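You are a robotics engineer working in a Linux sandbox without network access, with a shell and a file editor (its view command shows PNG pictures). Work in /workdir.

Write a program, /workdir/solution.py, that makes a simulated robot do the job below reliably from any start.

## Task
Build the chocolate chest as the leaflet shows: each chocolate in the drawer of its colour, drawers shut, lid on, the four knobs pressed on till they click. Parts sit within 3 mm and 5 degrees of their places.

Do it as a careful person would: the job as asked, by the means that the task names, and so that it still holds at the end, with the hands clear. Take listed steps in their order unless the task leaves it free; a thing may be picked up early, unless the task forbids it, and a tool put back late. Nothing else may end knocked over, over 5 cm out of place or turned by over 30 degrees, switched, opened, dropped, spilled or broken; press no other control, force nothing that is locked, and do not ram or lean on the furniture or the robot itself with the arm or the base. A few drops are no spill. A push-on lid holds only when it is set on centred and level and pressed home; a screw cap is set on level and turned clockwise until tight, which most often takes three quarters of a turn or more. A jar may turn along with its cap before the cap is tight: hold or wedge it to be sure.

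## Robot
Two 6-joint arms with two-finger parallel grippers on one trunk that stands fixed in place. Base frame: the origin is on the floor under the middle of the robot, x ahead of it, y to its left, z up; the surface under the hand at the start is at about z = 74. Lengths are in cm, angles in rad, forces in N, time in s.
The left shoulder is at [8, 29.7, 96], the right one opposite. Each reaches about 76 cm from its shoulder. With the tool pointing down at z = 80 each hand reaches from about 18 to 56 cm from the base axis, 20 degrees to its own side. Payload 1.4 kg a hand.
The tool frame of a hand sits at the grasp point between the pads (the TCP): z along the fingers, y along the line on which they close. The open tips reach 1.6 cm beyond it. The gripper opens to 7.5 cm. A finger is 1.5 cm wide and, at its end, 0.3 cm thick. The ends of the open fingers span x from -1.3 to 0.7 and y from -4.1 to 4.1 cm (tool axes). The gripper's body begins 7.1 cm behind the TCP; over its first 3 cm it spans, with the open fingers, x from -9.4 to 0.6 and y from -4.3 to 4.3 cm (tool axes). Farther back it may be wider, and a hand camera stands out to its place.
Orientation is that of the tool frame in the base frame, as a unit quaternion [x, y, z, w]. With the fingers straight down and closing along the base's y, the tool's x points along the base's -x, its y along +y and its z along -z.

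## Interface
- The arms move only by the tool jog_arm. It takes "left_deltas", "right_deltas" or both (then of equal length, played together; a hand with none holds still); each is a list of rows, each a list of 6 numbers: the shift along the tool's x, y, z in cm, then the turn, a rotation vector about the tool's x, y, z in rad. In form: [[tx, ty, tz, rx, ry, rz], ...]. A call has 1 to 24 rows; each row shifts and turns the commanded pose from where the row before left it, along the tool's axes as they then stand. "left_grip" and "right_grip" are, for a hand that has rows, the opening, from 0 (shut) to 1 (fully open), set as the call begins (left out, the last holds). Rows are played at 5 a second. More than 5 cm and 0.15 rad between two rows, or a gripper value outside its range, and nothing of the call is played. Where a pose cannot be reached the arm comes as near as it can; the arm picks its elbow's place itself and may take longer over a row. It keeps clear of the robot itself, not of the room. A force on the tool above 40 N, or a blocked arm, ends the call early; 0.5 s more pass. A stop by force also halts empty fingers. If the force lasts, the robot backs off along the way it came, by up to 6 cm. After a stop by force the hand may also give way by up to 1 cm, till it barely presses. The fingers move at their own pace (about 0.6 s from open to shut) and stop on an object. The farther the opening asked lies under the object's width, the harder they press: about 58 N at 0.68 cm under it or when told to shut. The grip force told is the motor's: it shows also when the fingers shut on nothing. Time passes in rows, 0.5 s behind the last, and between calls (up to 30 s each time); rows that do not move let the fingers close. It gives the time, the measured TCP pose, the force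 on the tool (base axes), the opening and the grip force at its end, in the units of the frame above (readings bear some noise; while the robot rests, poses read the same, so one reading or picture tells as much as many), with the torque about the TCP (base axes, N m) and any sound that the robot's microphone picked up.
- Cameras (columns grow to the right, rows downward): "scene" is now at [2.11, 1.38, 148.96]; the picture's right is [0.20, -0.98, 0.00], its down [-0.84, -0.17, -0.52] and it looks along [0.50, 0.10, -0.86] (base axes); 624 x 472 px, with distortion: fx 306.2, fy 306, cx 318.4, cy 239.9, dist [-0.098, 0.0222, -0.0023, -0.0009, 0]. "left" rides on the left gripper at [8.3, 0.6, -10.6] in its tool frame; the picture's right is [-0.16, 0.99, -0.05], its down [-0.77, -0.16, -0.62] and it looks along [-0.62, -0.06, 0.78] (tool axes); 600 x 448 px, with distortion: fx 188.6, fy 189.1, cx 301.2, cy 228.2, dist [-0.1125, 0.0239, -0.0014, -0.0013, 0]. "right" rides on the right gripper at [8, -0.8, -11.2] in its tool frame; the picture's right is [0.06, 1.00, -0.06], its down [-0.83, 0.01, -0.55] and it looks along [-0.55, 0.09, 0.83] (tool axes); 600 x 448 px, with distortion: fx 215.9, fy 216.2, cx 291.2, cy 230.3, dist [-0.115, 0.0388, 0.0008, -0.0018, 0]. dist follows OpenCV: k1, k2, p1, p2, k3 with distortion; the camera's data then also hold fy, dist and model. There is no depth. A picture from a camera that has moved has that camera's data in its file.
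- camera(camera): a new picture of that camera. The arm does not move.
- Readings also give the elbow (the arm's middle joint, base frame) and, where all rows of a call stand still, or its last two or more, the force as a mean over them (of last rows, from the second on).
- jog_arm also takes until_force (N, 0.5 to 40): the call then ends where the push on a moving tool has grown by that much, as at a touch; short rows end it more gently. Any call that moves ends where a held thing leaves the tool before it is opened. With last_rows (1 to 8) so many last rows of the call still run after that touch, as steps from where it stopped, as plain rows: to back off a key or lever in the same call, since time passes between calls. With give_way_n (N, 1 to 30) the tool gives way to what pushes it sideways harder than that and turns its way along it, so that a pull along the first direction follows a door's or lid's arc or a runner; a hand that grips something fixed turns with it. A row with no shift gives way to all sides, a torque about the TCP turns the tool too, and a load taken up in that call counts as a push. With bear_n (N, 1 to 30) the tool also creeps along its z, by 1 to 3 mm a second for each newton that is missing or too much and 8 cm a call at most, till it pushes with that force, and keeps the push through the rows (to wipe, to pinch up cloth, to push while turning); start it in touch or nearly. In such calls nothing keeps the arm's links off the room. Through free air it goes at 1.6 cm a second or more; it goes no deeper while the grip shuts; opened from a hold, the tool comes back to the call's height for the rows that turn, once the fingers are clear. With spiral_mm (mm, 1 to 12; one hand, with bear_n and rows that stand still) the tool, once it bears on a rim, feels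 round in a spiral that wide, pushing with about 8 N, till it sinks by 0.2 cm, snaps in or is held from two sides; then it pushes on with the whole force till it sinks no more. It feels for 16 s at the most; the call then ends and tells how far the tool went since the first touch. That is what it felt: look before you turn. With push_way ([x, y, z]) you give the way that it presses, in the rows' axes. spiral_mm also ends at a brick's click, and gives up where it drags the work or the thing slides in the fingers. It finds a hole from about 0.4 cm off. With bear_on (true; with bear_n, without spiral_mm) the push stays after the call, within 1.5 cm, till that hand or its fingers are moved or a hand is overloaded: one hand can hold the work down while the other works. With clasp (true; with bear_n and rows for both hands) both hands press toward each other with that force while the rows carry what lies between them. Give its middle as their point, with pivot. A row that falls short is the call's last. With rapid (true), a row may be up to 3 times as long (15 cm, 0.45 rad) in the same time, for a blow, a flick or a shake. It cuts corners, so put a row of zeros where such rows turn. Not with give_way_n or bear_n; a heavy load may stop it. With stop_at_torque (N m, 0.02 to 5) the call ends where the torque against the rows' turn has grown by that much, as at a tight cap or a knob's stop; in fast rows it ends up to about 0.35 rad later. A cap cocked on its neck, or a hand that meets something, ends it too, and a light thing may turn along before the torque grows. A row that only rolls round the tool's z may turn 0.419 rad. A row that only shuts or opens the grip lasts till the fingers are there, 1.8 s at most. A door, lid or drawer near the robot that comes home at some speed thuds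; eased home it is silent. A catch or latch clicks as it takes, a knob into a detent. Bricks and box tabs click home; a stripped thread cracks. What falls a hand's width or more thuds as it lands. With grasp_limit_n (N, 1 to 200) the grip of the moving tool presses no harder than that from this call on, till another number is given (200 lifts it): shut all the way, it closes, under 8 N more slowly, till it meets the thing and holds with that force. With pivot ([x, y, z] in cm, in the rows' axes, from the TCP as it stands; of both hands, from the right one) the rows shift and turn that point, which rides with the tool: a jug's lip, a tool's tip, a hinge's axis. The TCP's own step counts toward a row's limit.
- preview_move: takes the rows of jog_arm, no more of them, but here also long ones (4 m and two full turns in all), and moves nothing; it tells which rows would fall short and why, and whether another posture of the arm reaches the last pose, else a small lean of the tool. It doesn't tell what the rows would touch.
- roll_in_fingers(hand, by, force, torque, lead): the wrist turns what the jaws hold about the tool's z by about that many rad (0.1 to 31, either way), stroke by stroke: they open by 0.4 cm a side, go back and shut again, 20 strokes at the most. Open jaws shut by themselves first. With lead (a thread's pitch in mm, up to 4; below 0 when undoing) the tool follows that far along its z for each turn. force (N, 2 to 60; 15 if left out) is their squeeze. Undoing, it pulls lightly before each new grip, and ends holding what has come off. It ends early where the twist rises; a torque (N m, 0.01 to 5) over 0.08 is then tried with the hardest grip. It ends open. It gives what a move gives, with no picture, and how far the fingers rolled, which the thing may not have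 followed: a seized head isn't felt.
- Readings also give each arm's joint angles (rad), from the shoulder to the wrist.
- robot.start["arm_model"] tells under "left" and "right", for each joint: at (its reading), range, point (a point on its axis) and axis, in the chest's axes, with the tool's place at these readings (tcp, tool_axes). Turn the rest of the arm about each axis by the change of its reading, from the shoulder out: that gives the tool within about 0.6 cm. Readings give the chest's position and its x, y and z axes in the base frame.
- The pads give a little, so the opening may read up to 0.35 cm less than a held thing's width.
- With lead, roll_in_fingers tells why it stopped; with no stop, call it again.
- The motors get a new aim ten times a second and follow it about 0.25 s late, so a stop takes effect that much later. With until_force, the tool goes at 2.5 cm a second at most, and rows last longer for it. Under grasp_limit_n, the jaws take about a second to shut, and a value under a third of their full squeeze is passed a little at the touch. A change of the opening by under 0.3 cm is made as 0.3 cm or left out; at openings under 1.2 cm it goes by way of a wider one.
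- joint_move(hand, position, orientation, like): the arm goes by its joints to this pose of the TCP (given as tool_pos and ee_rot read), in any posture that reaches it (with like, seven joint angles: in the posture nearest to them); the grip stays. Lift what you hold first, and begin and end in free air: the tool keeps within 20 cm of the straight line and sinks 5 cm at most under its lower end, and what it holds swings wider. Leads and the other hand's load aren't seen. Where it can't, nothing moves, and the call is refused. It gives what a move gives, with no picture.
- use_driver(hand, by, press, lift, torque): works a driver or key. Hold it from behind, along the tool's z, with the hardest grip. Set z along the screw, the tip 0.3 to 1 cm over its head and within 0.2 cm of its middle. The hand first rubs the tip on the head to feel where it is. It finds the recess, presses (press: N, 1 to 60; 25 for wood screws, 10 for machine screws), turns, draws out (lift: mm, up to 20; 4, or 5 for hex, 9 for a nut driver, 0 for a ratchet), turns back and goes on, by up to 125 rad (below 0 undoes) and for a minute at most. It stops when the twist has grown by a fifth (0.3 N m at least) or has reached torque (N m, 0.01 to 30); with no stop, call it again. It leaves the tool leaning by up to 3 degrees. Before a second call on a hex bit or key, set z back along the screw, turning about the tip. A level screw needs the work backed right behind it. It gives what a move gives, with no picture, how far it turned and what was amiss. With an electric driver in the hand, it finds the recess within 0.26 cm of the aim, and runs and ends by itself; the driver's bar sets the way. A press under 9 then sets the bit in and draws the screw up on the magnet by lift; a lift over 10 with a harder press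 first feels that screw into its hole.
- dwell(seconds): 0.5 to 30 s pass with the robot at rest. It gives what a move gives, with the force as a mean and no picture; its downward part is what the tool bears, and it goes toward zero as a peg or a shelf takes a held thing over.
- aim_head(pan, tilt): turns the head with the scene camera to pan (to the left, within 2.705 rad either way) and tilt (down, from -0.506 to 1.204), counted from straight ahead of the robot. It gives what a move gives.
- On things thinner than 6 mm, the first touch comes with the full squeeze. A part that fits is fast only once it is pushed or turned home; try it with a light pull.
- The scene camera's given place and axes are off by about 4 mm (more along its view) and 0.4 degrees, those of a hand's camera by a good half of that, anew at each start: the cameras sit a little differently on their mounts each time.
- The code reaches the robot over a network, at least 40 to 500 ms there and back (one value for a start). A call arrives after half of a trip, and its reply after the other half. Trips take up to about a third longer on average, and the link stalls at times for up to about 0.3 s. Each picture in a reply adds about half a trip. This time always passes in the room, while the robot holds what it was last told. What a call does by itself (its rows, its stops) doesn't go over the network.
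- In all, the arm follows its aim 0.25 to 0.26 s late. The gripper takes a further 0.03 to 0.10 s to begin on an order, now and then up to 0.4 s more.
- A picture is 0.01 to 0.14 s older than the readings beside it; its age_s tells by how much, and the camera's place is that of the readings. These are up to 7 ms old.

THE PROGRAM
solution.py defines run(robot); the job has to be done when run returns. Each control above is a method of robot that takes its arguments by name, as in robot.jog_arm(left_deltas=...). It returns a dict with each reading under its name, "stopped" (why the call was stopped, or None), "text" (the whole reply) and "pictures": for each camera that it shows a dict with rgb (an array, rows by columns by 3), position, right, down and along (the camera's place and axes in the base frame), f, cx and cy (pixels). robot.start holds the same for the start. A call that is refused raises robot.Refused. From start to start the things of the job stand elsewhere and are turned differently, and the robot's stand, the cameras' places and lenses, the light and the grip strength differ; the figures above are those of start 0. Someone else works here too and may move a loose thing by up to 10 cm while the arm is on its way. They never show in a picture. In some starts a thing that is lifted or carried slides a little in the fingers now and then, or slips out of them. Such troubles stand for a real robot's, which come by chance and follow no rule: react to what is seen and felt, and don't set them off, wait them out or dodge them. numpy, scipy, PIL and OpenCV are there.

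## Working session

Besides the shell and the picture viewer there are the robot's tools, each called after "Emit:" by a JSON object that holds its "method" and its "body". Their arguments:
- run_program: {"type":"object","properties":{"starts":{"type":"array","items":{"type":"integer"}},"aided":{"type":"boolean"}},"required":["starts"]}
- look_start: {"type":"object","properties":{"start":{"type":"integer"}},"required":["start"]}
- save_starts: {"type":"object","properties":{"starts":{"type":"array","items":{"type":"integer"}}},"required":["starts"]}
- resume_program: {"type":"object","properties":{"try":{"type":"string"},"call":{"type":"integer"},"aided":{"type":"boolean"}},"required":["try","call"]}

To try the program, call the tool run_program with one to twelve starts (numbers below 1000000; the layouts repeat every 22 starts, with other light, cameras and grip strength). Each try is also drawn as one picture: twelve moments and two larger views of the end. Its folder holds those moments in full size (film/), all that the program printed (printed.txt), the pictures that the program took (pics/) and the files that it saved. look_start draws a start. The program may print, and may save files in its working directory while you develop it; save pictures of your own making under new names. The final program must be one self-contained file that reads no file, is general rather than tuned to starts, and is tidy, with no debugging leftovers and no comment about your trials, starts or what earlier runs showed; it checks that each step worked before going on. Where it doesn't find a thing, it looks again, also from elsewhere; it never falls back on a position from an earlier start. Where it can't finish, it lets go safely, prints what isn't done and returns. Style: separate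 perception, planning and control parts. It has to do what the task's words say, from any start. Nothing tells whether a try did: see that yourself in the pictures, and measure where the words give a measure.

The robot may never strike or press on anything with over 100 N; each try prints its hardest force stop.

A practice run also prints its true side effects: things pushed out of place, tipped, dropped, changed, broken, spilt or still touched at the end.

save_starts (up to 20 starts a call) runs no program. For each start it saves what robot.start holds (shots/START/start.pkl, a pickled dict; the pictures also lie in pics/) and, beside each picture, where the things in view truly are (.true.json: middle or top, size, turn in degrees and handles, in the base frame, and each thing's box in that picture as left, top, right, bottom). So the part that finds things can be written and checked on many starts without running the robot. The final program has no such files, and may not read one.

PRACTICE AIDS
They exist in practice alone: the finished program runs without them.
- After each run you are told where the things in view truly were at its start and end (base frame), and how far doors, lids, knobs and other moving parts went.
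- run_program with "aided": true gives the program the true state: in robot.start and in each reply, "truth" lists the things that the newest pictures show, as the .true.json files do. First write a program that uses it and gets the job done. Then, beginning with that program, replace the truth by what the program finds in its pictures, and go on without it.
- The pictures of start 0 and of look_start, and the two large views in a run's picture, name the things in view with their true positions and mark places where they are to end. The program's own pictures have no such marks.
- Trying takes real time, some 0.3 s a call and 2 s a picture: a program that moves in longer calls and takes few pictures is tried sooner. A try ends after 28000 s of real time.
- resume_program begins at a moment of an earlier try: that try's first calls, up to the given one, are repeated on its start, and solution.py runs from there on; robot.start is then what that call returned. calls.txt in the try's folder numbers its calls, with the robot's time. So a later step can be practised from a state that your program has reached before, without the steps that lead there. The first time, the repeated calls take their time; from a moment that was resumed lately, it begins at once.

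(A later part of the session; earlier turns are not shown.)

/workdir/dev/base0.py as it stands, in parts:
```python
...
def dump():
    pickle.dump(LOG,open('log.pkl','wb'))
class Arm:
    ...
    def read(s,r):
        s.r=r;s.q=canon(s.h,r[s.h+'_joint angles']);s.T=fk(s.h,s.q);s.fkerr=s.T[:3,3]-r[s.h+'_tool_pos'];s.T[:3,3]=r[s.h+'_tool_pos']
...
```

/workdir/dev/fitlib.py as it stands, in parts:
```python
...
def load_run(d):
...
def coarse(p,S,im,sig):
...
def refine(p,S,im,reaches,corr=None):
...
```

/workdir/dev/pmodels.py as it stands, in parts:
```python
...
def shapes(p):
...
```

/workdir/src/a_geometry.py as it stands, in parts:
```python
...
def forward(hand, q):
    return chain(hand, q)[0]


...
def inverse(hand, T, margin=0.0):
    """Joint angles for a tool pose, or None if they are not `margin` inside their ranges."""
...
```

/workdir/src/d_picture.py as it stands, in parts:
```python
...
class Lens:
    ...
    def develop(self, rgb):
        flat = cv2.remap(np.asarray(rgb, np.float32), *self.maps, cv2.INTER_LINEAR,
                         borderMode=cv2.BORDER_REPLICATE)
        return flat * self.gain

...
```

```bash
cd /workdir && cat dev/base0.py dev/lib.py dev/fitlib.py dev/pmodels.py dev/e5.py
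```

```text
import numpy as np, cv2, time, pickle, os, sys, math
from scipy.spatial.transform import Rotation as Rot
np.set_printoptions(precision=3,suppress=True,linewidth=180)
def rx(a): c,s=math.cos(a),math.sin(a); return np.array([[1,0,0],[0,c,-s],[0,s,c]])
def ry(a): c,s=math.cos(a),math.sin(a); return np.array([[c,0,s],[0,1,0],[-s,0,c]])
def rz(a): c,s=math.cos(a),math.sin(a); return np.array([[c,-s,0],[s,c,0],[0,0,1]])
def pose(p,R):
    T=np.eye(4);T[:3,:3]=R;T[:3,3]=p;return T
DOWN=np.diag([-1.,1,-1]); WRIST=np.array([-4.4,0,-16.63])
BASE={'left':np.array([6,30,96.]),'right':np.array([6,-30,96.])}
L1=26.4;L2=math.hypot(24.5,6);A2=math.atan2(6,24.5)
def fk(h,q):
    R=rz(q[0]);p=BASE[h]+R@[2,0,0]
    R=R@ry(q[1]);p=p+R@[0,0,L1]
    R=R@ry(q[2]);p=p+R@[24.5,0,6]
    R=R@ry(q[3]);p=p+R@[0,0,-7.4]
    R=R@rx(q[4])@rz(q[5])@DOWN
    return pose(p-R@WRIST,R)
def canon(h,j):
    s=-1 if h=='left' else 1
    return np.array([s*j[0],j[1],j[3]-np.pi/2,j[4]-np.pi/2,-s*(j[5]-np.pi/2),-s*j[6]])
LO=np.array([-2.5,-1.536,0.035-np.pi/2,-1.536-np.pi/2,-1.536,-2.059]);HI=np.array([2.5,2.059,3.054-np.pi/2,1.536-np.pi/2,1.536,2.059])
def ik(h,T):
    w=T[:3,3]+T[:3,:3]@WRIST-BASE[h]
    q0=math.atan2(w[1],w[0]);M=rz(-q0)@T[:3,:3]@DOWN
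    a=math.asin(np.clip(-M[1,2],-1,1));th=math.atan2(M[0,2],M[2,2]);b=math.atan2(M[1,0],M[1,1])
    x=math.hypot(w[0],w[1])-2+7.4*math.sin(th);z=w[2]+7.4*math.cos(th)
    c=(x*x+z*z-L1*L1-L2*L2)/(2*L1*L2)
    if abs(c)>1: return None
    e=math.acos(c);q1=math.atan2(x,z)-math.atan2(L2*math.sin(e),L1+L2*c);q2=e-np.pi/2+A2
    q=np.array([q0,q1,q2,th-q1-q2,a,b])
    return q if np.all(q>LO) and np.all(q<HI) else None
def down(yaw,pitch=0,side=0): return rz(np.radians(yaw))@ry(-np.radians(pitch))@rx(np.radians(side))@DOWN
LOG=[]
def keep(tag,r):
    LOG.append((tag,r)); return r
def dump():
    pickle.dump(LOG,open('log.pkl','wb'))
class Arm:
    def __init__(s,robot,h):
        s.robot=robot;s.h=h;s.read(robot.start);s.jm(s.T)
    def read(s,r):
        s.r=r;s.q=canon(s.h,r[s.h+'_joint angles']);s.T=fk(s.h,s.q);s.fkerr=s.T[:3,3]-r[s.h+'_tool_pos'];s.T[:3,3]=r[s.h+'_tool_pos']
    def jm(s,T):
        s.read(s.robot.joint_move(hand=s.h,position=T[:3,3].tolist(),orientation=Rot.from_matrix(T[:3,:3]).as_quat().tolist()));s.cmd=T.copy()
        keep('jm',dict(s.r,cmd=s.cmd.copy(),hand=s.h))
    def play(s,Ts,grip=None,**kw):
        for k in range(0,len(Ts),24):
            rows=[]
            for T in Ts[k:k+24]:
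                D=np.linalg.inv(s.cmd)@T;rows.append([*D[:3,3].tolist(),*Rot.from_matrix(D[:3,:3]).as_rotvec().tolist()]);s.cmd=T.copy()
            a={s.h+'_deltas':rows}
            if grip is not None:a[s.h+'_grip']=grip
            s.read(s.robot.jog_arm(**a,**kw))
            keep('jog',dict(s.r,cmd=s.cmd.copy(),hand=s.h))
            if s.r['stopped']: print('STOPPED',s.r['stopped']);s.cmd=s.T.copy();break
        return s.r
    def goq(s,q,n=None,**kw):
        q0=ik(s.h,s.cmd)
        for n in range(n or 1,200):
            Ts=[s.cmd]+[fk(s.h,q0+(q-q0)*(i+1)/n) for i in range(n)]
            Ds=[np.linalg.inv(a)@b for a,b in zip(Ts,Ts[1:])]
            if all(np.linalg.norm(D[:3,3])<3.5 and Rot.from_matrix(D[:3,:3]).magnitude()<0.14 for D in Ds):break
        return s.play(Ts[1:],**kw)
    def go(s,p,R,**kw):
        q=ik(s.h,pose(p,R))
        if q is None: print('no ik',p);return None
        return s.goq(q,**kw)
    def line(s,p,R=None,step=4,**kw):
        R=s.cmd[:3,:3] if R is None else R
        p0=s.cmd[:3,3].copy();R0=s.cmd[:3,:3].copy();v=Rot.from_matrix(R@R0.T).as_rotvec();p=np.array(p,float)
        n=int(max(np.linalg.norm(p-p0)/step,np.linalg.norm(v)/0.14))+1
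        return s.play([pose(p0+(p-p0)*(i+1)/n,Rot.from_rotvec(v*(i+1)/n).as_matrix()@R0) for i in range(n)],**kw)
    def pic(s,tag='pic'):
        r=s.robot.camera(camera=s.h);keep(tag,dict(r,q=s.q.copy(),T=s.T.copy(),cmd=s.cmd.copy(),hand=s.h,gap=s.r[s.h+'_finger_gap']));return r
import os
os.environ['OPENBLAS_NUM_THREADS']='1'
import pickle,glob,json,time,sys
for f in ('src/a_geometry.py','src/b_solids.py','src/d_picture.py','dev/pmodels.py'): exec(compile(open('/workdir/'+f).read(),f,'exec'))
np.set_printoptions(precision=3,suppress=True,linewidth=180)
def campose(p):
    R=np.c_[p['right'],p['down'],p['along']];u,_,v=np.linalg.svd(R);return pose(p['position'],u@v)
def parse_truth(tr,s=None):
    out=[]
    for t in tr:
        n=t['name'];w=n.split()
        k={'chest carcass':'carcass','gold divider':'divider','white shelf insert':'shelf','gold bow lid':'lid','gold drawer knob':'knob'}.get(n)
        if 'paper drawer' in n:k=w[0]+' drawer'
        if 'foil chocolate' in n:k=w[0]+' chocolate'
        if not k:continue
        T=pose([*t['centre'][:2],t['foot_top_z'][0]],rot_z(rad(t['yaw'])))
        if 'drawer' in k:T=T@pose([0,0.35,0])
        out.append((k,T,t))
    return out
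def truth_scale(tr):
    ref={'carcass':[15,9.25,9.06],'shelf':[12.15,6.43,3.8],'lid':[13.75,8.0,3.18]}
    a=b=0
    for k,T,t in parse_truth(tr):
        if k in ref:a+=np.dot(ref[k],t['size']);b+=np.dot(ref[k],ref[k])
    return a/b
def wb(lens,rgb):
    im=cv2.blur(rgb,(5,5))[::4,::4].reshape(-1,3).astype('f4')+1
    c=np.log(im[:,[0,2]]/im[:,1:2]);ok=(c.sum(1)<-0.22)&(c[:,0]<-0.08)&(c[:,0]>-0.6)&(im[:,1]>50)
    return np.median(c[ok],axis=0),ok.mean()
exec(open('/workdir/dev/lib.py').read())
def finger_shape(g):
    so=[]
    for s in (-1,1):
        so.append(hull('black',[(x,s*(g/2+y),z) for (x0,x1,y1,z) in ((-1.3,0.8,0.5,1.8),(-6.5,1.3,2.8,-6.3)) for x in (x0,x1) for y in (-0.2,y1)]))
    so.append(box('black',(-9.4,1.2),(-6.5,6.5),(-6,-14),False))
    return Shape(so)
def load_run(d):
    L=pickle.load(open(d+'/log.pkl','rb'));pics=[];lens={}
    s=truth_scale([r for t,r in L if t=='scene'][0]['truth'])
    known={}
    for t,r in L:
        if t in('pic','scene','other'):
            c,p=list(r['pictures'].items())[0]
            if c not in lens:
                lens[c]=Lens(p);w,_=wb(None,L[0][1]['pictures'][c]['rgb']);lens[c].gain=np.exp([-0.2-w[0],0,-0.15-w[1]]).astype('f4')
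            pics.append(SimpleNamespace(run=d,tag=t,cam=c,lens=lens[c],rgb=p['rgb'],C0=campose(p),C=campose(p),things=[(k,T) for k,T,_ in parse_truth(r['truth'])],s=s,q=r.get('q'),T=r.get('T'),cmd=r.get('cmd'),gap=r.get('gap'),other=r.get('other')))
    return pics
FS=finger_shape(7.5)
def stage(p,S,corr=None):
    Ci=inv(p.C)
    pl=[(S[k],Ci@T@(corr.get(key(p,k,T),np.eye(4)) if corr else np.eye(4)),p.s) for k,T in p.things]
    if p.cam!='scene':pl.append((FS,inv(p.C0)@p.T,1))
    return Stage(p.lens,pl,Ci[:3,2])
def key(p,k,T):return (p.run,k,round(T[0,3]),round(T[1,3]))
def coarse(p,S,im,sig):
    st=stage(p,S);hsv=to_hsv(cv2.resize(im,None,fx=.25,fy=.25,interpolation=cv2.INTER_AREA))
    maps=np.array([likeness(hsv,c) for c in range(len(COLOURS))]);maps[0]=0;maps[9:]=0;maps[1]*=0.3
    O=[st.outline(i,7) for i in range(len(p.things))]
    cat=lambda a:np.concatenate([getattr(o,a) for o in O])
    P,U,N,B,A=map(cat,('points','pixels','normals','before','after'))
    if len(P)<20:return
    J=pixel_jacobian(p.lens,P,0)[...,:6];rng=np.random.default_rng(0);mu=np.zeros(6);C=np.diag(np.array(sig)**2)
    for it,b in enumerate((3,3,2,2,1,1,0.6,0.6)):
        M=np.array([cv2.GaussianBlur(m,(0,0),b) for m in maps])
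        D=rng.multivariate_normal(mu,C,400);V=U+np.einsum('nik,mk->mni',J,D)
        def lk(c,V):
            V=(V/4).astype(int);return M[c,np.clip(V[...,1],0,M.shape[1]-1),np.clip(V[...,0],0,M.shape[2]-1)]
        sc=(lk(B,V-3*N)+lk(A,V+3*N)-0.6*(lk(B,V+3*N)+lk(A,V-3*N))).sum(1)
        E=D[np.argsort(-sc)[:30]];mu=E[:15].mean(0);C=np.cov(E.T)+0.05*C
    p.C=p.C@inv(twist(mu))
def measure(p,S,im,reach,corr=None):
    st=stage(p,S,corr);out=[]
    for i in range(len(p.things)):
        o=st.outline(i)
        if len(o.points)<5:continue
        o.r,o.w=match_edges(im,o,reach);o.i=i;o.T=st.placed[i][1]
        o.J=np.einsum('ni,nik->nk',o.normals,pixel_jacobian(p.lens,o.points,o.T[:3,3]));out.append(o)
    return out
def refine(p,S,im,reaches,corr=None):
    p.n=0
    for reach in reaches:
        O=measure(p,S,im,reach,corr)
        if not O:return
        J,r,w=(np.concatenate([getattr(o,a) for o in O]) for a in 'Jrw');J=J[:,:6];d=np.zeros(6)
        for c in (reach/2,reach/3,reach/4,reach/4):
            W=w/(1+((r-J@d)/c)**2)**2;d=np.linalg.solve(J.T*W@J+np.diag([2,2,2,500,500,500]),J.T*W@r)
        p.C=p.C@inv(twist(d))
    p.n=int(((abs(r-J@d)<1)*(w>0.3)).sum());p.frac=p.n/len(r);p.H=J.T*W@J
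def draw(p,S,im,corr=None,zoom=3,focus=None,size=200):
    O=measure(p,S,im,3,corr)
    v=cv2.resize(np.clip(im[...,::-1],0,255).astype('u1'),None,fx=zoom,fy=zoom,interpolation=cv2.INTER_CUBIC)
    c=p.lens.centre
    for o in O:
        if focus and focus in p.things[o.i][0]:c=o.pixels.mean(0)
        for u,r,w in zip(o.pixels,o.r,o.w):
            cv2.circle(v,tuple(np.round((u+.5)*zoom-.5).astype(int)),1,(0,0,255) if w<0.3 else (0,255,255) if abs(r)>0.7 else (255,0,0),-1)
    if focus:
        x0,y0=(np.clip(c-size/2,0,np.array(p.lens.size)-size)*zoom).astype(int);v=v[y0:y0+int(size*zoom),x0:x0+int(size*zoom)]
    return v[::-1,::-1] if p.cam!='scene' else v
def grid(ims,cols,f):
    H=max(i.shape[0] for i in ims);W=max(i.shape[1] for i in ims);M=np.zeros((-(-len(ims)//cols)*H,cols*W,3),'u1')
    for k,i in enumerate(ims): M[k//cols*H:k//cols*H+i.shape[0],k%cols*W:k%cols*W+i.shape[1]]=i
    cv2.imwrite(f,M)
P0=dict(bx=7.5,by=4.63,bh=0.6,wx=6.5,wt=0.3,wf=-3.5,wb=3.65,wh=9.05,lt=0.25,lh=4.2,pt=0.25,pd=0.3,ph=8.5,gi=0.18,go=0.38,gh=1.0,gf=-3.5,gfi=-3.3,vh=3.0,vd=0.6,
 dx=2.665,dy=3.3,dh=3.3,dt=0.2,df=0.3,db=0.2,dfl=0.2,pr=0.25,pl=0.7,pz=1.65,rr=1.7,rh=0.8,ry=0.0,
 sx=6.07,sy=3.21,sh=3.8,st=0.2,sf=0.2,sc=0.35,sch=3.8,
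 lx=6.85,ly=4.0,lz=1.0,lr=0.6,
 vt=0.135,vl=3.25,vz=3.47,
 cr=1.38,cr0=1.38,ch=2.27,c1=1.2,c2r=1.2,c3r=0.7,
 kr=0.86,kn=0.68,kh=1.84,k1=0.7,k2=1.55,
 tx=1.5,ty=4.3,tz=0.6,tro=0.55,tri=0.2,trl=3.7,trh=1.5,
 s1=-3.2,sw=1.1,sp=2.3,r1=-5.5,rw=1.1,rp=2.3,sth=0.02)
def shapes(p):
    p=SimpleNamespace(**p);S={}
    xi=p.wx-p.wt;yi=p.wb-p.wt
    c=[box('white',(-p.bx,p.bx),(-p.by,p.by),(0,p.bh)),box('pink',(-p.wx,p.wx),(yi,p.wb),(p.bh,p.wh)),box('white',(-p.go,p.go),(p.gf,p.gfi),(p.bh,p.gh))]
    for s in (-1,1):
        c+=[box('pink',(s*xi,s*p.wx),(p.wf,yi),(p.bh,p.wh)),box('white',(s*xi,s*(xi-p.lt)),(p.wf,yi),(p.bh,p.lh)),
            box('pink',(s*xi,s*(xi-p.pt)),(p.wf,p.wf+p.pd),(p.lh,p.ph)),
            box('white',(s*p.gi,s*p.go),(p.gfi,yi),(p.bh,p.gh)),box('white',(s*p.gi,s*p.go),(yi-p.vd,yi),(p.gh,p.vh))]
        c+=[box('white',(s*p.wx,s*(p.wx+p.sth)),(p.s1+k*p.sp,p.s1+k*p.sp+p.sw),(p.bh,p.wh-0.01)) for k in range(3)]
    c+=[box('white',(p.r1+k*p.rp,p.r1+k*p.rp+p.rw),(p.wb,p.wb+p.sth),(p.bh,p.wh-0.01)) for k in range(5)]
    S['carcass']=c
    for f in FLAVOURS:
        S[f+' drawer']=[box(f,(-p.dx,p.dx),(-p.dy,-p.dy+p.df),(0,p.dh)),box(f,(-p.dx,p.dx),(p.dy,p.dy-p.db),(0,p.dh)),box(f,(-p.dx+p.dt,p.dx-p.dt),(-p.dy+p.df,p.dy-p.db),(0,p.dfl),False)]+[
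            box(f,(s*p.dx,s*(p.dx-p.dt)),(-p.dy+p.df,p.dy-p.db),(0,p.dh)) for s in (-1,1)]+[turned('gold',[(p.pr,0),(p.pr,p.pl/2),(p.pr,p.pl)],pose([0,-p.dy,p.pz],rot_x(math.pi/2))),
            turned('brown',[(p.rr,p.dfl),(p.rr,p.rh)],pose([0,p.ry,0]))]
        S[f+' chocolate']=[turned(f,[(p.cr0,0),(p.cr,p.c1/2),(p.cr,p.c1),(p.c2r,p.c1+(p.ch-p.c1)*.5),(p.c3r,p.c1+(p.ch-p.c1)*.87),(0.1,p.ch)])]
    S['shelf']=[box('white',(-p.sx,p.sx),(-p.sy,p.sy),(0,p.sf)),box('white',(-p.sc,p.sc),(-p.sy,p.sy),(p.sf,p.sch))]+[box('white',(s*p.sx,s*(p.sx-p.st)),(-p.sy,p.sy),(p.sf,p.sh)) for s in (-1,1)]
    S['lid']=[box('pink',(-p.lx,p.lx),(-p.ly,p.ly),(0,p.lz)),box('gold',(-p.lx-.01,p.lx+.01),(-p.lr,p.lr),(0,p.lz+.01)),box('gold',(-p.lr,p.lr),(-p.ly-.01,p.ly+.01),(0,p.lz+.01)),turned('unknown',[(1.9,p.lz),(1.9,2.3),(1,3.2)],traced=False)]
    S['divider']=[box('gold',(-p.vt,p.vt),(-p.vl,p.vl),(0,p.vz))]
    S['stand']=[box('wood',(-p.tx,p.tx),(-p.ty,p.ty),(0,p.tz))]+[box('wood',(s*p.tri,s*p.tro),(-p.trl,p.trl),(p.tz,p.trh)) for s in (-1,1)]
    S['knob']=[turned('gold',[(p.kn,0),(p.kn+.003,p.k1/2),(p.kn,p.k1)]),turned('gold',[(p.kr,p.k1),(p.kr+.003,(p.k1+p.k2)/2),(p.kr,p.k2),(p.kr*.55,p.k2+.7*(p.kh-p.k2)),(.05,p.kh)])]
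    return S
def run(robot):
    keep('start',robot.start)
    A={h:Arm(robot,h) for h in ('left','right')};L,R=A['left'],A['right']
    park={'left':ik('left',pose([20,48,97],down(50,5))),'right':ik('right',pose([20,-48,97],down(-50,5)))}
    for h in A:A[h].goq(park[h])
    r=keep('scene',robot.camera(camera='scene'));z0=min(t['foot_top_z'][0] for t in r['truth'] if 'carcass' in t['name'])
    L.go((36,18,95),down(-15,15));L.go((42,17,z0+13),down(-15,8))
    q0=ik('left',L.cmd);rng=np.random.default_rng(1);F=np.array([5,12,6,6,7,5])/1000
    def note(m,qt):
        L.pic();LOG[-1][1].update(mode=m,qt=qt.copy())
    for i in range(60):
        m='ABCE'[i%4];qt=q0+rng.normal(size=6)*0.005;d=qt-L.q;qc=ik('left',L.cmd)
        if m=='A':L.play([fk('left',qt+F*np.sign(d))])
        if m=='B':L.play([fk('left',qt+F*a*(-1)**k) for k,a in enumerate(np.linspace(2.0,0,11))])
        if m=='C':L.play([fk('left',L.q+d*u+F*np.sign(d)) for u in np.linspace(0,1,6)])
        if m=='E':L.play([fk('left',qt+F*a*(-1)**k) for k,a in enumerate([1.6,1.4,1.2,1.0,0.8,0.6,0]) for _ in (0,1)])
        note(m,qt)
    T0=fk('left',q0)
    for m,n in (('D',2),('F',6),('G',16)):
      for i in range(7):
        T=T0.copy();T[:3,3]+=rng.normal(size=3)*0.15;U=T.copy();U[2,3]+=1.5
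        qt=ik('left',T);qu=ik('left',U);s=np.sign(qt-qu)
        L.play([fk('left',qu-F*s)]*2+[fk('left',qu+(qt-qu)*u+F*s) for u in np.linspace(0,1,n+1)]);note(m,qt)
    for p,Rr in (((32,-25),down(0,0)),((40,-18),down(40,40))):
        R.go((*p,z0+12),Rr,grip=0);R.line((*p,z0+3))
        for k in range(14):
            R.line((*p,z0+2.5-0.5*k));R.play([R.cmd]*3)
            print(k,R.T[:3,3]-R.cmd[:3,3],((ik('right',R.cmd)-R.q)*1000).round(),R.r['right_mean force'],R.r['right_ft_torque'])
            if np.linalg.norm(R.r['right_mean force'])>28 or R.r['stopped']:break
        R.line((*p,z0+12))
    dump()
```

```bash
cd /workdir && cat > dev/fine.py <<'E'
exec(open('/workdir/dev/fitlib.py').read())
P,_,_=pickle.load(open('/workdir/tmp/ba.pkl','rb'));P['lt']=0.24;S=shapes(P)
for d in ('runs/009_start143','runs/009_start121'):
    pics=[p for p in load_run(d) if p.tag=='pic']
    L=[r for t,r in pickle.load(open(d+'/log.pkl','rb')) if t=='pic']
    E=None;rows=[]
    for p,r in zip(pics,L):
        im=p.lens.develop(p.rgb)
        if E is None:
            coarse(p,S,im,[.5,.5,.5,.05,.05,.05]);refine(p,S,im,(8,6,4,3,3,2))
        else:
            p.C=p.C0@E;refine(p,S,im,(4,2,2))
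        E=inv(p.C0)@p.C
        Tt=p.C@inv(p.C0)@p.T
        rows.append((r['mode'],Tt[:3,3]-forward('left',r['qt'])[:3,3],p.T[:3,3]-forward('left',r['qt'])[:3,3],r['q']-r['qt'],inverse('left',r['cmd'])-r['q'],p.n))
    m0=np.mean([r[1]-r[2] for r in rows],0)
    print(d,m0,rows[0][-1],[k for k,T in pics[0].things])
    for m in 'ABCEDFG':
        R=[r for r in rows if r[0]==m]
        a=np.array([r[1]-m0 for r in R])*10;b=np.array([r[2] for r in R])*10;q=np.array([r[3] for r in R])*1e3
        print(m,'true-target mm',a.mean(0).round(2),a.std(0).round(2),'read-target',b.mean(0).round(2),b.std(0).round(2),'true-read',(a-b).std(0).round(2),'q',q.mean(0).round(1),q.std(0).round(1))
    pickle.dump(rows,open('tmp/fine_%s.pkl'%d[-3:],'wb'))
E
python3 dev/fine.py
```

```text
Traceback (most recent call last):
  File "/workdir/dev/fine.py", line 10, in <module>
    coarse(p,S,im,[.5,.5,.5,.05,.05,.05]);refine(p,S,im,(8,6,4,3,3,2))
    ~~~~~~^^^^^^^^^^^^^^^^^^^^^^^^^^^^^^^
  File "<string>", line 27, in coarse
  File "<string>", line 24, in stage
  File "src/d_picture.py", line 96, in __init__
    self.planes = np.vstack([moved_planes(s.planes, T, k) for s, T, k in placed]).astype("f4")
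                                          ^^^^^^^^
AttributeError: 'list' object has no attribute 'planes'
```

View /workdir/start0/pics/000_scene.png

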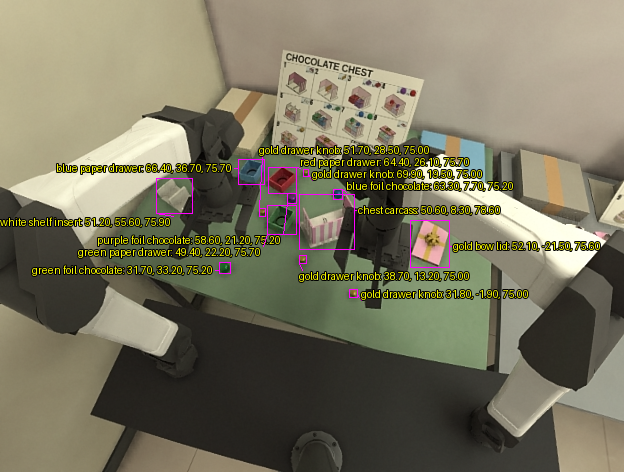

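```bash
cd /workdir && sed -i 's/S=shapes(P)/S={k:Shape(v) for k,v in shapes(P).items()}/' dev/fine.py && time python3 dev/fine.py; python3 -c "
import pickle
P,_,_=pickle.load(open('/workdir/tmp/ba.pkl','rb'));print({k:round(float(v),3) for k,v in P.items()})"
```

```text
runs/009_start143 [-0.102  0.358 -0.189] 834 ['carcass', 'divider', 'shelf', 'lid', 'blue drawer', 'blue chocolate', 'green drawer', 'green chocolate', 'purple drawer', 'purple chocolate', 'red drawer', 'red chocolate', 'knob', 'knob', 'knob', 'knob']
A true-target mm [-0.38  0.3  -0.55] [1.81 1.71 1.88] read-target [-0.33  0.21 -0.19] [1.53 0.81 1.46] true-read [0.5  1.24 0.64] q [ 0.   1.5 -1.6  2.8  0.1 -0.6] [2.2 4.1 6.2 4.4 2.8 2.7]
B true-target mm [-0.13  0.33  0.47] [0.83 1.05 1.56] read-target [-0.22  0.24  0.5 ] [0.74 0.58 1.42] true-read [0.22 0.6  0.23] q [ 0.7  0.9 -2.9  4.9 -1.  -0.6] [1.5 2.8 4.2 4.  1.  2.1]
C true-target mm [-0.35  0.01 -0.46] [1.06 1.05 1.41] read-target [-0.12  0.38 -0.13] [1.03 0.54 1.39] true-read [0.4  1.12 0.33] q [ 1.1  2.  -2.1  3.2 -1.   0.8] [1.  2.8 3.8 3.3 1.8 2.7]
E true-target mm [-0.47 -0.05 -0.1 ] [1.16 0.75 1.57] read-target [-0.45  0.03 -0.1 ] [1.2  0.67 1.52] true-read [0.15 0.31 0.14] q [-0.2  1.9 -2.3  4.7 -1.4 -0.6] [1.8 2.3 5.4 4.2 1.1 2.2]
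D true-target mm [ 1.29 -0.45  3.86] [0.39 1.49 0.7 ] read-target [ 1.2  -0.62  3.27] [0.3  0.9  0.56] true-read [0.33 0.66 0.36] q [ -0.3  -1.2 -10.9   8.7  -0.4  -0. ] [2.1 1.5 2.7 2.7 1.  2.7]
F true-target mm [0.59 0.6  2.46] [0.58 0.82 0.78] read-target [0.4  0.29 1.97] [0.41 0.37 0.66] true-read [0.3 0.5 0.3] q [ 1.4 -1.8 -4.7  6.  -1.1 -2.8] [1.2 1.6 3.8 3.9 0.6 2.2]
G true-target mm [ 0.96 -0.36  3.79] [0.67 1.09 0.96] read-target [ 0.79 -0.47  3.31] [0.5  0.62 0.89] true-read [0.21 0.56 0.19] q [ -0.4  -0.5 -12.7  12.5  -0.8  -1.3] [1.8 2.3 5.6 5.3 0.4 2. ]
runs/009_start121 [ 0.225  0.346 -0.592] 1028 ['carcass', 'divider', 'shelf', 'lid', 'blue drawer', 'blue chocolate', 'green drawer', 'green chocolate', 'purple drawer', 'purple chocolate', 'red drawer', 'red chocolate', 'knob', 'knob', 'knob', 'knob']
A true-target mm [-0.46  0.46 -0.44] [1.08 1.41 1.59] read-target [-0.41  0.36 -0.19] [0.88 0.8  1.39] true-read [0.48 1.18 0.43] q [-0.   1.5 -1.   3.3  0.1 -2.2] [1.5 3.5 4.6 3.1 1.8 2.8]
B true-target mm [-1.06  0.85 -0.16] [0.98 0.98 1.53] read-target [-1.07  0.72 -0.09] [0.86 0.8  1.49] true-read [0.22 0.58 0.13] q [ 0.6  0.7 -0.1  5.2  0.  -1.7] [1.9 4.1 3.5 3.8 1.  1.9]
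C true-target mm [-1.    0.24 -0.35] [1.16 0.86 1.3 ] read-target [-0.86  0.49 -0.17] [1.11 0.88 1.18] true-read [0.39 1.17 0.36] q [ 0.2  2.  -1.7  5.7  0.4 -2. ] [2.3 2.5 2.4 3.7 2.6 2.2]
E true-target mm [-1.12  0.4  -0.59] [0.63 0.95 1.13] read-target [-1.13  0.48 -0.51] [0.56 0.82 1.06] true-read [0.2  0.43 0.14] q [-0.   1.1  0.6  3.8 -0.2 -2.2] [1.8 3.  3.1 3.7 1.3 2.2]
D true-target mm [-0.07  1.39  3.4 ] [0.79 1.33 0.37] read-target [-0.2   1.14  3.01] [0.68 0.91 0.36] true-read [0.18 0.65 0.14] q [ 2.1 -6.5 -2.7  7.9  0.7 -3. ] [2.4 2.3 3.5 3.  1.1 2.4]
F true-target mm [-0.31  1.6   3.12] [0.73 0.89 0.38] read-target [-0.54  1.32  2.62] [0.67 0.54 0.39] true-read [0.21 0.5  0.1 ] q [ 1.9 -5.5 -2.7  9.1  0.2 -4.8] [1.6 2.  3.6 2.9 0.9 1.6]
G true-target mm [-0.27 -0.19  3.92] [0.74 1.13 1.13] read-target [-0.31  0.13  3.58] [0.56 0.65 1.16] true-read [0.23 0.57 0.12] q [ 0.  -4.5 -8.2 13.  -0.8 -0.7] [1.6 1.5 6.  5.4 0.4 2.4]
{'bx': 7.495, 'by': 4.623, 'bh': 0.699, 'wx': 6.474, 'wt': 0.334, 'wf': -3.383, 'wb': 3.821, 'wh': 8.95, 'lt': 0.031, 'lh': 4.15, 'pt': 0.196, 'pd': 0.254, 'ph': 8.5, 'gi': 0.166, 'go': 0.398, 'gh': 1.363, 'gf': -3.394, 'gfi': -3.145, 'vh': 4.137, 'vd': 0.796, 'dx': 2.666, 'dy': 3.382, 'dh': 3.204, 'dt': 0.212, 'df': 0.319, 'db': 0.2, 'dfl': 0.236, 'pr': 0.199, 'pl': 0.467, 'pz': 1.608, 'rr': 1.733, 'rh': 0.923, 'ry': 0.055, 'sx': 6.097, 'sy': 3.212, 'sh': 3.716, 'st': 0.221, 'sf': 0.171, 'sc': 0.361, 'sch': 3.686, 'lx': 6.862, 'ly': 4.004, 'lz': 1.017, 'lr': 0.699, 'vt': 0.156, 'vl': 3.211, 'vz': 3.345, 'cr': 1.358, 'cr0': 1.323, 'ch': 2.175, 'c1': 1.414, 'c2r': 1.194, 'c3r': 0.762, 'kr': 0.849, 'kn': 0.734, 'kh': 1.75, 'k1': 0.774, 'k2': 1.587, 'tx': 1.5, 'ty': 4.3, 'tz': 0.6, 'tro': 0.55, 'tri': 0.2, 'trl': 3.7, 'trh': 1.5, 's1': -2.794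, 'sw': 1.249, 'sp': 2.367, 'r1': -5.566, 'rw': 1.249, 'rp': 2.466, 'sth': 0.012}
real	0m31.132s
user	0m27.761s
sys	0m0.351s
```

```bash
cd /workdir && cat dev/e4.py | sed -n 1,60p; cat dev/armerr.py; python3 - <<'E'
import pickle,json
L=pickle.load(open('runs/008_start143/log.pkl','rb'))
print([ (i,t) for i,(t,r) in enumerate(L) if t=='other'])
r=[r for t,r in L if t=='scene'][1]
print([t['name'] for t in r['truth']])
print(r['truth'][0]); print([t for t in r['truth'] if 'knob' in t['name']][0])
print({k:(v if k!='rgb' else 0) for k,v in r['pictures']['scene'].items()})
print([r for t,r in L if t=='jog'][3].keys())
print(L[0][1].keys())
E
ls runs/008_start143/pics | tail -40 | grep png | tr '\n' ' '
```

```text
def run(robot):
    keep('start',robot.start)
    A={h:Arm(robot,h) for h in ('left','right')}
    park={'left':ik('left',pose([20,48,97],down(50,5))),'right':ik('right',pose([20,-48,97],down(-50,5)))}
    for h in A:A[h].goq(park[h])
    for pan,tilt in ((0.5,0.9),(0,0.9),(0.25,0.95)):
        robot.aim_head(pan=pan,tilt=tilt)
        r=keep('scene',robot.camera(camera='scene'))
    things=[t for t in r['truth'] if t['name'].split()[-1] in ('drawer','insert','divider','lid') and t['centre'][1]>-45];z0=min(t['foot_top_z'][0] for t in things)
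    things+=[t for t in things if 'insert' in t['name']]*2
    car=[t for t in r['truth'] if 'carcass' in t['name']][0]
    rng=np.random.default_rng(int(robot.start['pictures']['left']['f']))
    pts=np.array([[0,4,1.6],[0,-4,1.6],[0,0,1.6],[-9.4,5,-7],[-9.4,-5,-7],[0,6,-6],[0,-6,-6],[10,2,-10],[10,-2,-10],[-4,5,-3],[-4,-5,-3]])
    def clear(T):
        P=pts@T[:3,:3].T+T[:3,3]
        l=abs((P-car['centre'])@rz(np.radians(car['yaw'])))
        near=(l[:,0]<11)&(l[:,1]<7.5)
        return np.all(P[:,2]>z0+np.where(near,12,6)) and P[:,0].max()<66 and P[:,1].max()<62
    for h in A:
        a=A[h]
        for n in range(36 if h=='left' else 20):
          t=car if n%2==0 or h=='right' and n%4==1 else things[rng.integers(len(things))]
          for k in range(1500):
            c=np.array(t['centre']);az=np.degrees(math.atan2(*(c-BASE[h])[1::-1]))
            R=down(az+rng.uniform(-120,120),rng.uniform(-35,50),rng.uniform(-20,20))
            an=np.radians(rng.uniform(5,28));d=rng.uniform(14,21);p=c-R@(np.array([8-d*math.sin(an),rng.uniform(-2,2),-11+d*math.cos(an)]))
            T=pose(p,R);q=ik(h,T)
            if q is None or not clear(T) or np.any(q>HI-0.1) or np.any(q<LO+0.1) or q[2]<-1.0 or abs(q[4])>1.0 or p[0]<24 or (T@[9,0,-12,1])[0]<20:continue
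            q0=ik(h,a.cmd)
            if not all(clear(fk(h,q0+(q-q0)*u)) for u in np.linspace(0.05,1,15)):
                up=np.array([0,0.2,0.1,-0.1,0,0])
                if not all(clear(fk(h,q0+(q-q0)*u-up)) for u in np.linspace(0,1,15)) or ik(h,fk(h,q0-up)) is None or ik(h,fk(h,q-up)) is None: continue
                a.goq(q0-up);a.goq(q-up)
            a.goq(q);a.play([a.cmd]);r=a.pic()
            for th in r['truth']:
                if 'carcass' in th['name']: car=th
            break
        q=ik(h,a.cmd);q[1]-=0.3;a.goq(q);a.goq(park[h])
    L,R=A['left'],A['right']
    L.go((36,4,103),down(-70,62))
    for y,p,g in ((0,0,1),(0,0,0),(-45,0,0),(-60,0,1),(45,0,1),(45,0,0),(100,0,0),(100,0,1),(100,50,1),(100,50,0),(0,50,0),(0,50,1)):
        if R.go((38,-4,95),down(y,p),grip=g):
            R.play([R.cmd]*2);L.pic('other');LOG[-1][1]['other']=dict(T=R.T.copy(),q=R.q.copy(),gap=R.r['right_finger_gap'])
    keep('scene',robot.camera(camera='scene'))
    dump()
exec(open('/workdir/dev/lib.py').read())
P,corr,Cs=pickle.load(open('tmp/ba.pkl','rb'))
G={};prev={}
for C,n,frac,H,run,cam,C0,q,T,cmd in Cs:
    if cam=='scene':
        continue
    if frac>0.58 and n>120:G.setdefault((run,cam),[]).append((C,H,C0,q,T,inverse(cam,cmd)))
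def grav(h,q):
    T,p,a=chain(h,q)
    ms=[(1.3,(p[1]+p[2])/2,1),(1.0,(p[2]+p[3])/2,2),(0.45,(p[3]+p[4])/2,3),(0.4,p[4],4),(0.8,apply(T,[-3.5,0,-10]),5)]
    return np.array([sum(np.cross(c-p[j],-Z*9.81*m)@a[j] for m,c,l in ms if l>=j)/100 for j in range(6)])
def feats(h,q,qc,C0,T,kinds):
    _,p,a=chain(h,q);S=np.vstack([np.cross(p,a).T,a.T]);Ad=adjoint(inv(C0));J=Ad@S;g=grav(h,q)
    F={'off':(J,[.05]*6),'mount':(np.eye(6),[.2]*3+[.004]*3),'sag':((J*g)[:,1:],[.01,.01,.03,.03,.03]),'lash':((J*np.tanh(g/0.1))[:,1:],[.01]*5),
       'dir':(J*np.clip((qc-q)/0.004,-1,1),[.005]*6),'base':(Ad[:,:3],[1.5]*3),'brot':((Ad@adjoint(pose(ARM_BASE[h])))[:,3:5],[.01]*2),'tool':(Ad@adjoint(T),[.5]*3+[.04]*3),
       'gain':(J*(q-[0,.6,-.2,-.7,0,0]),[.02]*6),'sin':(np.hstack([J*np.sin(q),J*np.cos(q)]),[.01]*12),
       'len':(Ad@np.vstack([unit(np.diff(p[1:5],axis=0)).T,np.zeros((3,3))]),[.3]*3)}
    return np.hstack([F[k][0] for k in kinds]),np.concatenate([F[k][1] for k in kinds])
def fit(kinds,show=False):
    R=[];X_=[]
    for (run,h),rows in G.items():
        if len(rows)<12:continue
        A=[];b=[];W=[];Ad=[]
        for C,H,C0,q,T,qc in rows:
            a,s=feats(h,q,qc,C0,T,kinds);A.append(a);b.append(untwist(inv(C0)@C));W.append(np.linalg.inv(np.linalg.inv(H)*1+np.diag([.04]*3+[.0015]*3)**2));Ad.append(adjoint(inv(T)@C0))
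        w=np.ones(len(A))
        for it in range(4):
            x=np.linalg.solve(sum(k*a.T@W_@a for k,a,W_ in zip(w,A,W))+np.diag(1/s**2),sum(k*a.T@W_@y for k,a,W_,y in zip(w,A,W,b)))
            r=[y-a@x for a,y in zip(A,b)];m=np.array([e@W_@e for e,W_ in zip(r,W)]);w=1/(1+m/np.median(m)/3)
        r=np.array([ad@e for ad,e in zip(Ad,r)]);R.append(r);X_.append(x)
        if show:print(run[-8:],h[0],len(rows),(x*np.where(s>.1,10,1000)).round().astype(int))
    print(kinds,'resid at TCP mm,mrad',(np.median(abs(np.vstack(R)),0)*1.48*([10]*3+[1000]*3)).round(1))
if __name__=='__main__':
  for k in (['mount'],['tool'],['off','mount'],*[['off','mount',e] for e in ('sag','lash','dir','base','tool','gain','sin','len')],['off','mount','sag','lash'],['off','mount','sag','lash','dir'],['off','mount','sag','lash','dir','base','tool','gain','len']):fit(k)
  fit(['off','mount','sag','lash','dir'],True)
[(240, 'other'), (243, 'other'), (246, 'other'), (249, 'other'), (252, 'other'), (255, 'other'), (258, 'other'), (261, 'other'), (264, 'other'), (267, 'other'), (270, 'other'), (273, 'other')]
['chest carcass', 'gold divider', 'white shelf insert', 'gold bow lid', 'blue paper drawer', 'blue foil chocolate', 'green paper drawer', 'green foil chocolate', 'purple paper drawer', 'purple foil chocolate', 'red paper drawer', 'red foil chocolate', 'gold drawer knob', 'gold drawer knob', 'gold drawer knob', 'gold drawer knob']
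{'name': 'chest carcass', 'centre': [39.1, 16.7, 79.4], 'size': [15.5, 9.6, 9.4], 'yaw': -106.0, 'tilt': 0, 'foot_top_z': [74.7, 84.1]}
{'name': 'gold drawer knob', 'centre': [56.0, -6.9, 75.7], 'size': [1.8, 1.8, 1.9], 'yaw': -114.0, 'tilt': 0, 'foot_top_z': [74.7, 76.6]}
{'position': array([3.0300e+00, 1.0000e-02, 1.4991e+02]), 'right': array([ 7.e-04, -1.e+00,  0.e+00]), 'down': array([-7.829e-01, -5.000e-04, -6.221e-01]), 'along': array([ 6.221e-01,  4.000e-04, -7.829e-01]), 'f': 270.8, 'cx': 316.1, 'cy': 228.5, 'fy': 271.0, 'dist': array([-0.0752,  0.0273, -0.0011, -0.0019,  0.    ]), 'model': 'radial', 'age_s': 0.119, 'rgb': 0}
dict_keys(['stopped', 'text', 'clock', 'left_tool_pos', 'left_ee_rot', 'left_ft_force', 'left_mean force', 'left_ft_torque', 'left_finger_gap', 'left_grasp_force', 'left_joint angles', 'left_elbow', 'right_tool_pos', 'right_ee_rot', 'right_ft_force', 'right_mean force', 'right_ft_torque', 'right_finger_gap', 'right_grasp_force', 'right_joint angles', 'right_elbow', "left joints allow a turn about the tool's z of", 'chest position', 'chest axes', 'head pan, tilt', 'truth', 'pictures', 'cmd', 'hand'])
dict_keys(['stopped', 'text', 'clock', 'left_tool_pos', 'left_ee_rot', 'left_ft_force', 'left_ft_torque', 'left_finger_gap', 'left_grasp_force', 'left_joint angles', 'left_elbow', 'right_tool_pos', 'right_ee_rot', 'right_ft_force', 'right_ft_torque', 'right_finger_gap', 'right_grasp_force', 'right_joint angles', 'right_elbow', 'chest position', 'chest axes', 'head pan, tilt', 'truth', 'pictures', 'arm_model'])
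243_right.png 246_right.png 250_right.png 255_right.png 260_right.png 266_right.png 269_right.png 277_left.png 280_left.png 283_left.png 287_left.png 290_left.png 293_left.png 296_left.png 299_left.png 302_left.png 305_left.png 309_left.png 312_left.png 313_scene.png 
```

```bash
cd /workdir && cat tools/mont.py; python3 tools/mont.py tmp/m.png 4 0.8 $(ls runs/008_start143/pics/*left.png | tail -12); ls runs/005_start1/pics | grep png | tr '\n' ' '
```

```text
import sys,cv2,numpy as np,os
# mont.py out cols scale [rot] files...
out,cols,s=sys.argv[1],int(sys.argv[2]),float(sys.argv[3]); fs=sys.argv[4:]
crop=None
if ',' in fs[0]: crop=list(map(int,fs[0].split(','))); fs=fs[1:]
ims=[]
for f in fs:
    im=cv2.imread(f)
    if crop: im=im[crop[1]:crop[3],crop[0]:crop[2]]
    if ('left' in f or 'right' in f): im=im[::-1,::-1]
    im=cv2.resize(im,None,fx=s,fy=s,interpolation=cv2.INTER_CUBIC if s>1 else cv2.INTER_AREA)
    cv2.putText(im,os.path.basename(f)[:-4],(3,14),0,0.5,(0,255,255),1); ims.append(im)
H=max(i.shape[0] for i in ims);W=max(i.shape[1] for i in ims)
rows=-(-len(ims)//cols); M=np.zeros((rows*H,cols*W,3),np.uint8)
for k,i in enumerate(ims): M[k//cols*H:k//cols*H+i.shape[0],k%cols*W:k%cols*W+i.shape[1]]=i
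cv2.imwrite(out,M)
000_left.png 000_right.png 000_scene.png 006_right.png 008_right.png 013_right.png 015_right.png 018_right.png 020_right.png 023_right.png 
```

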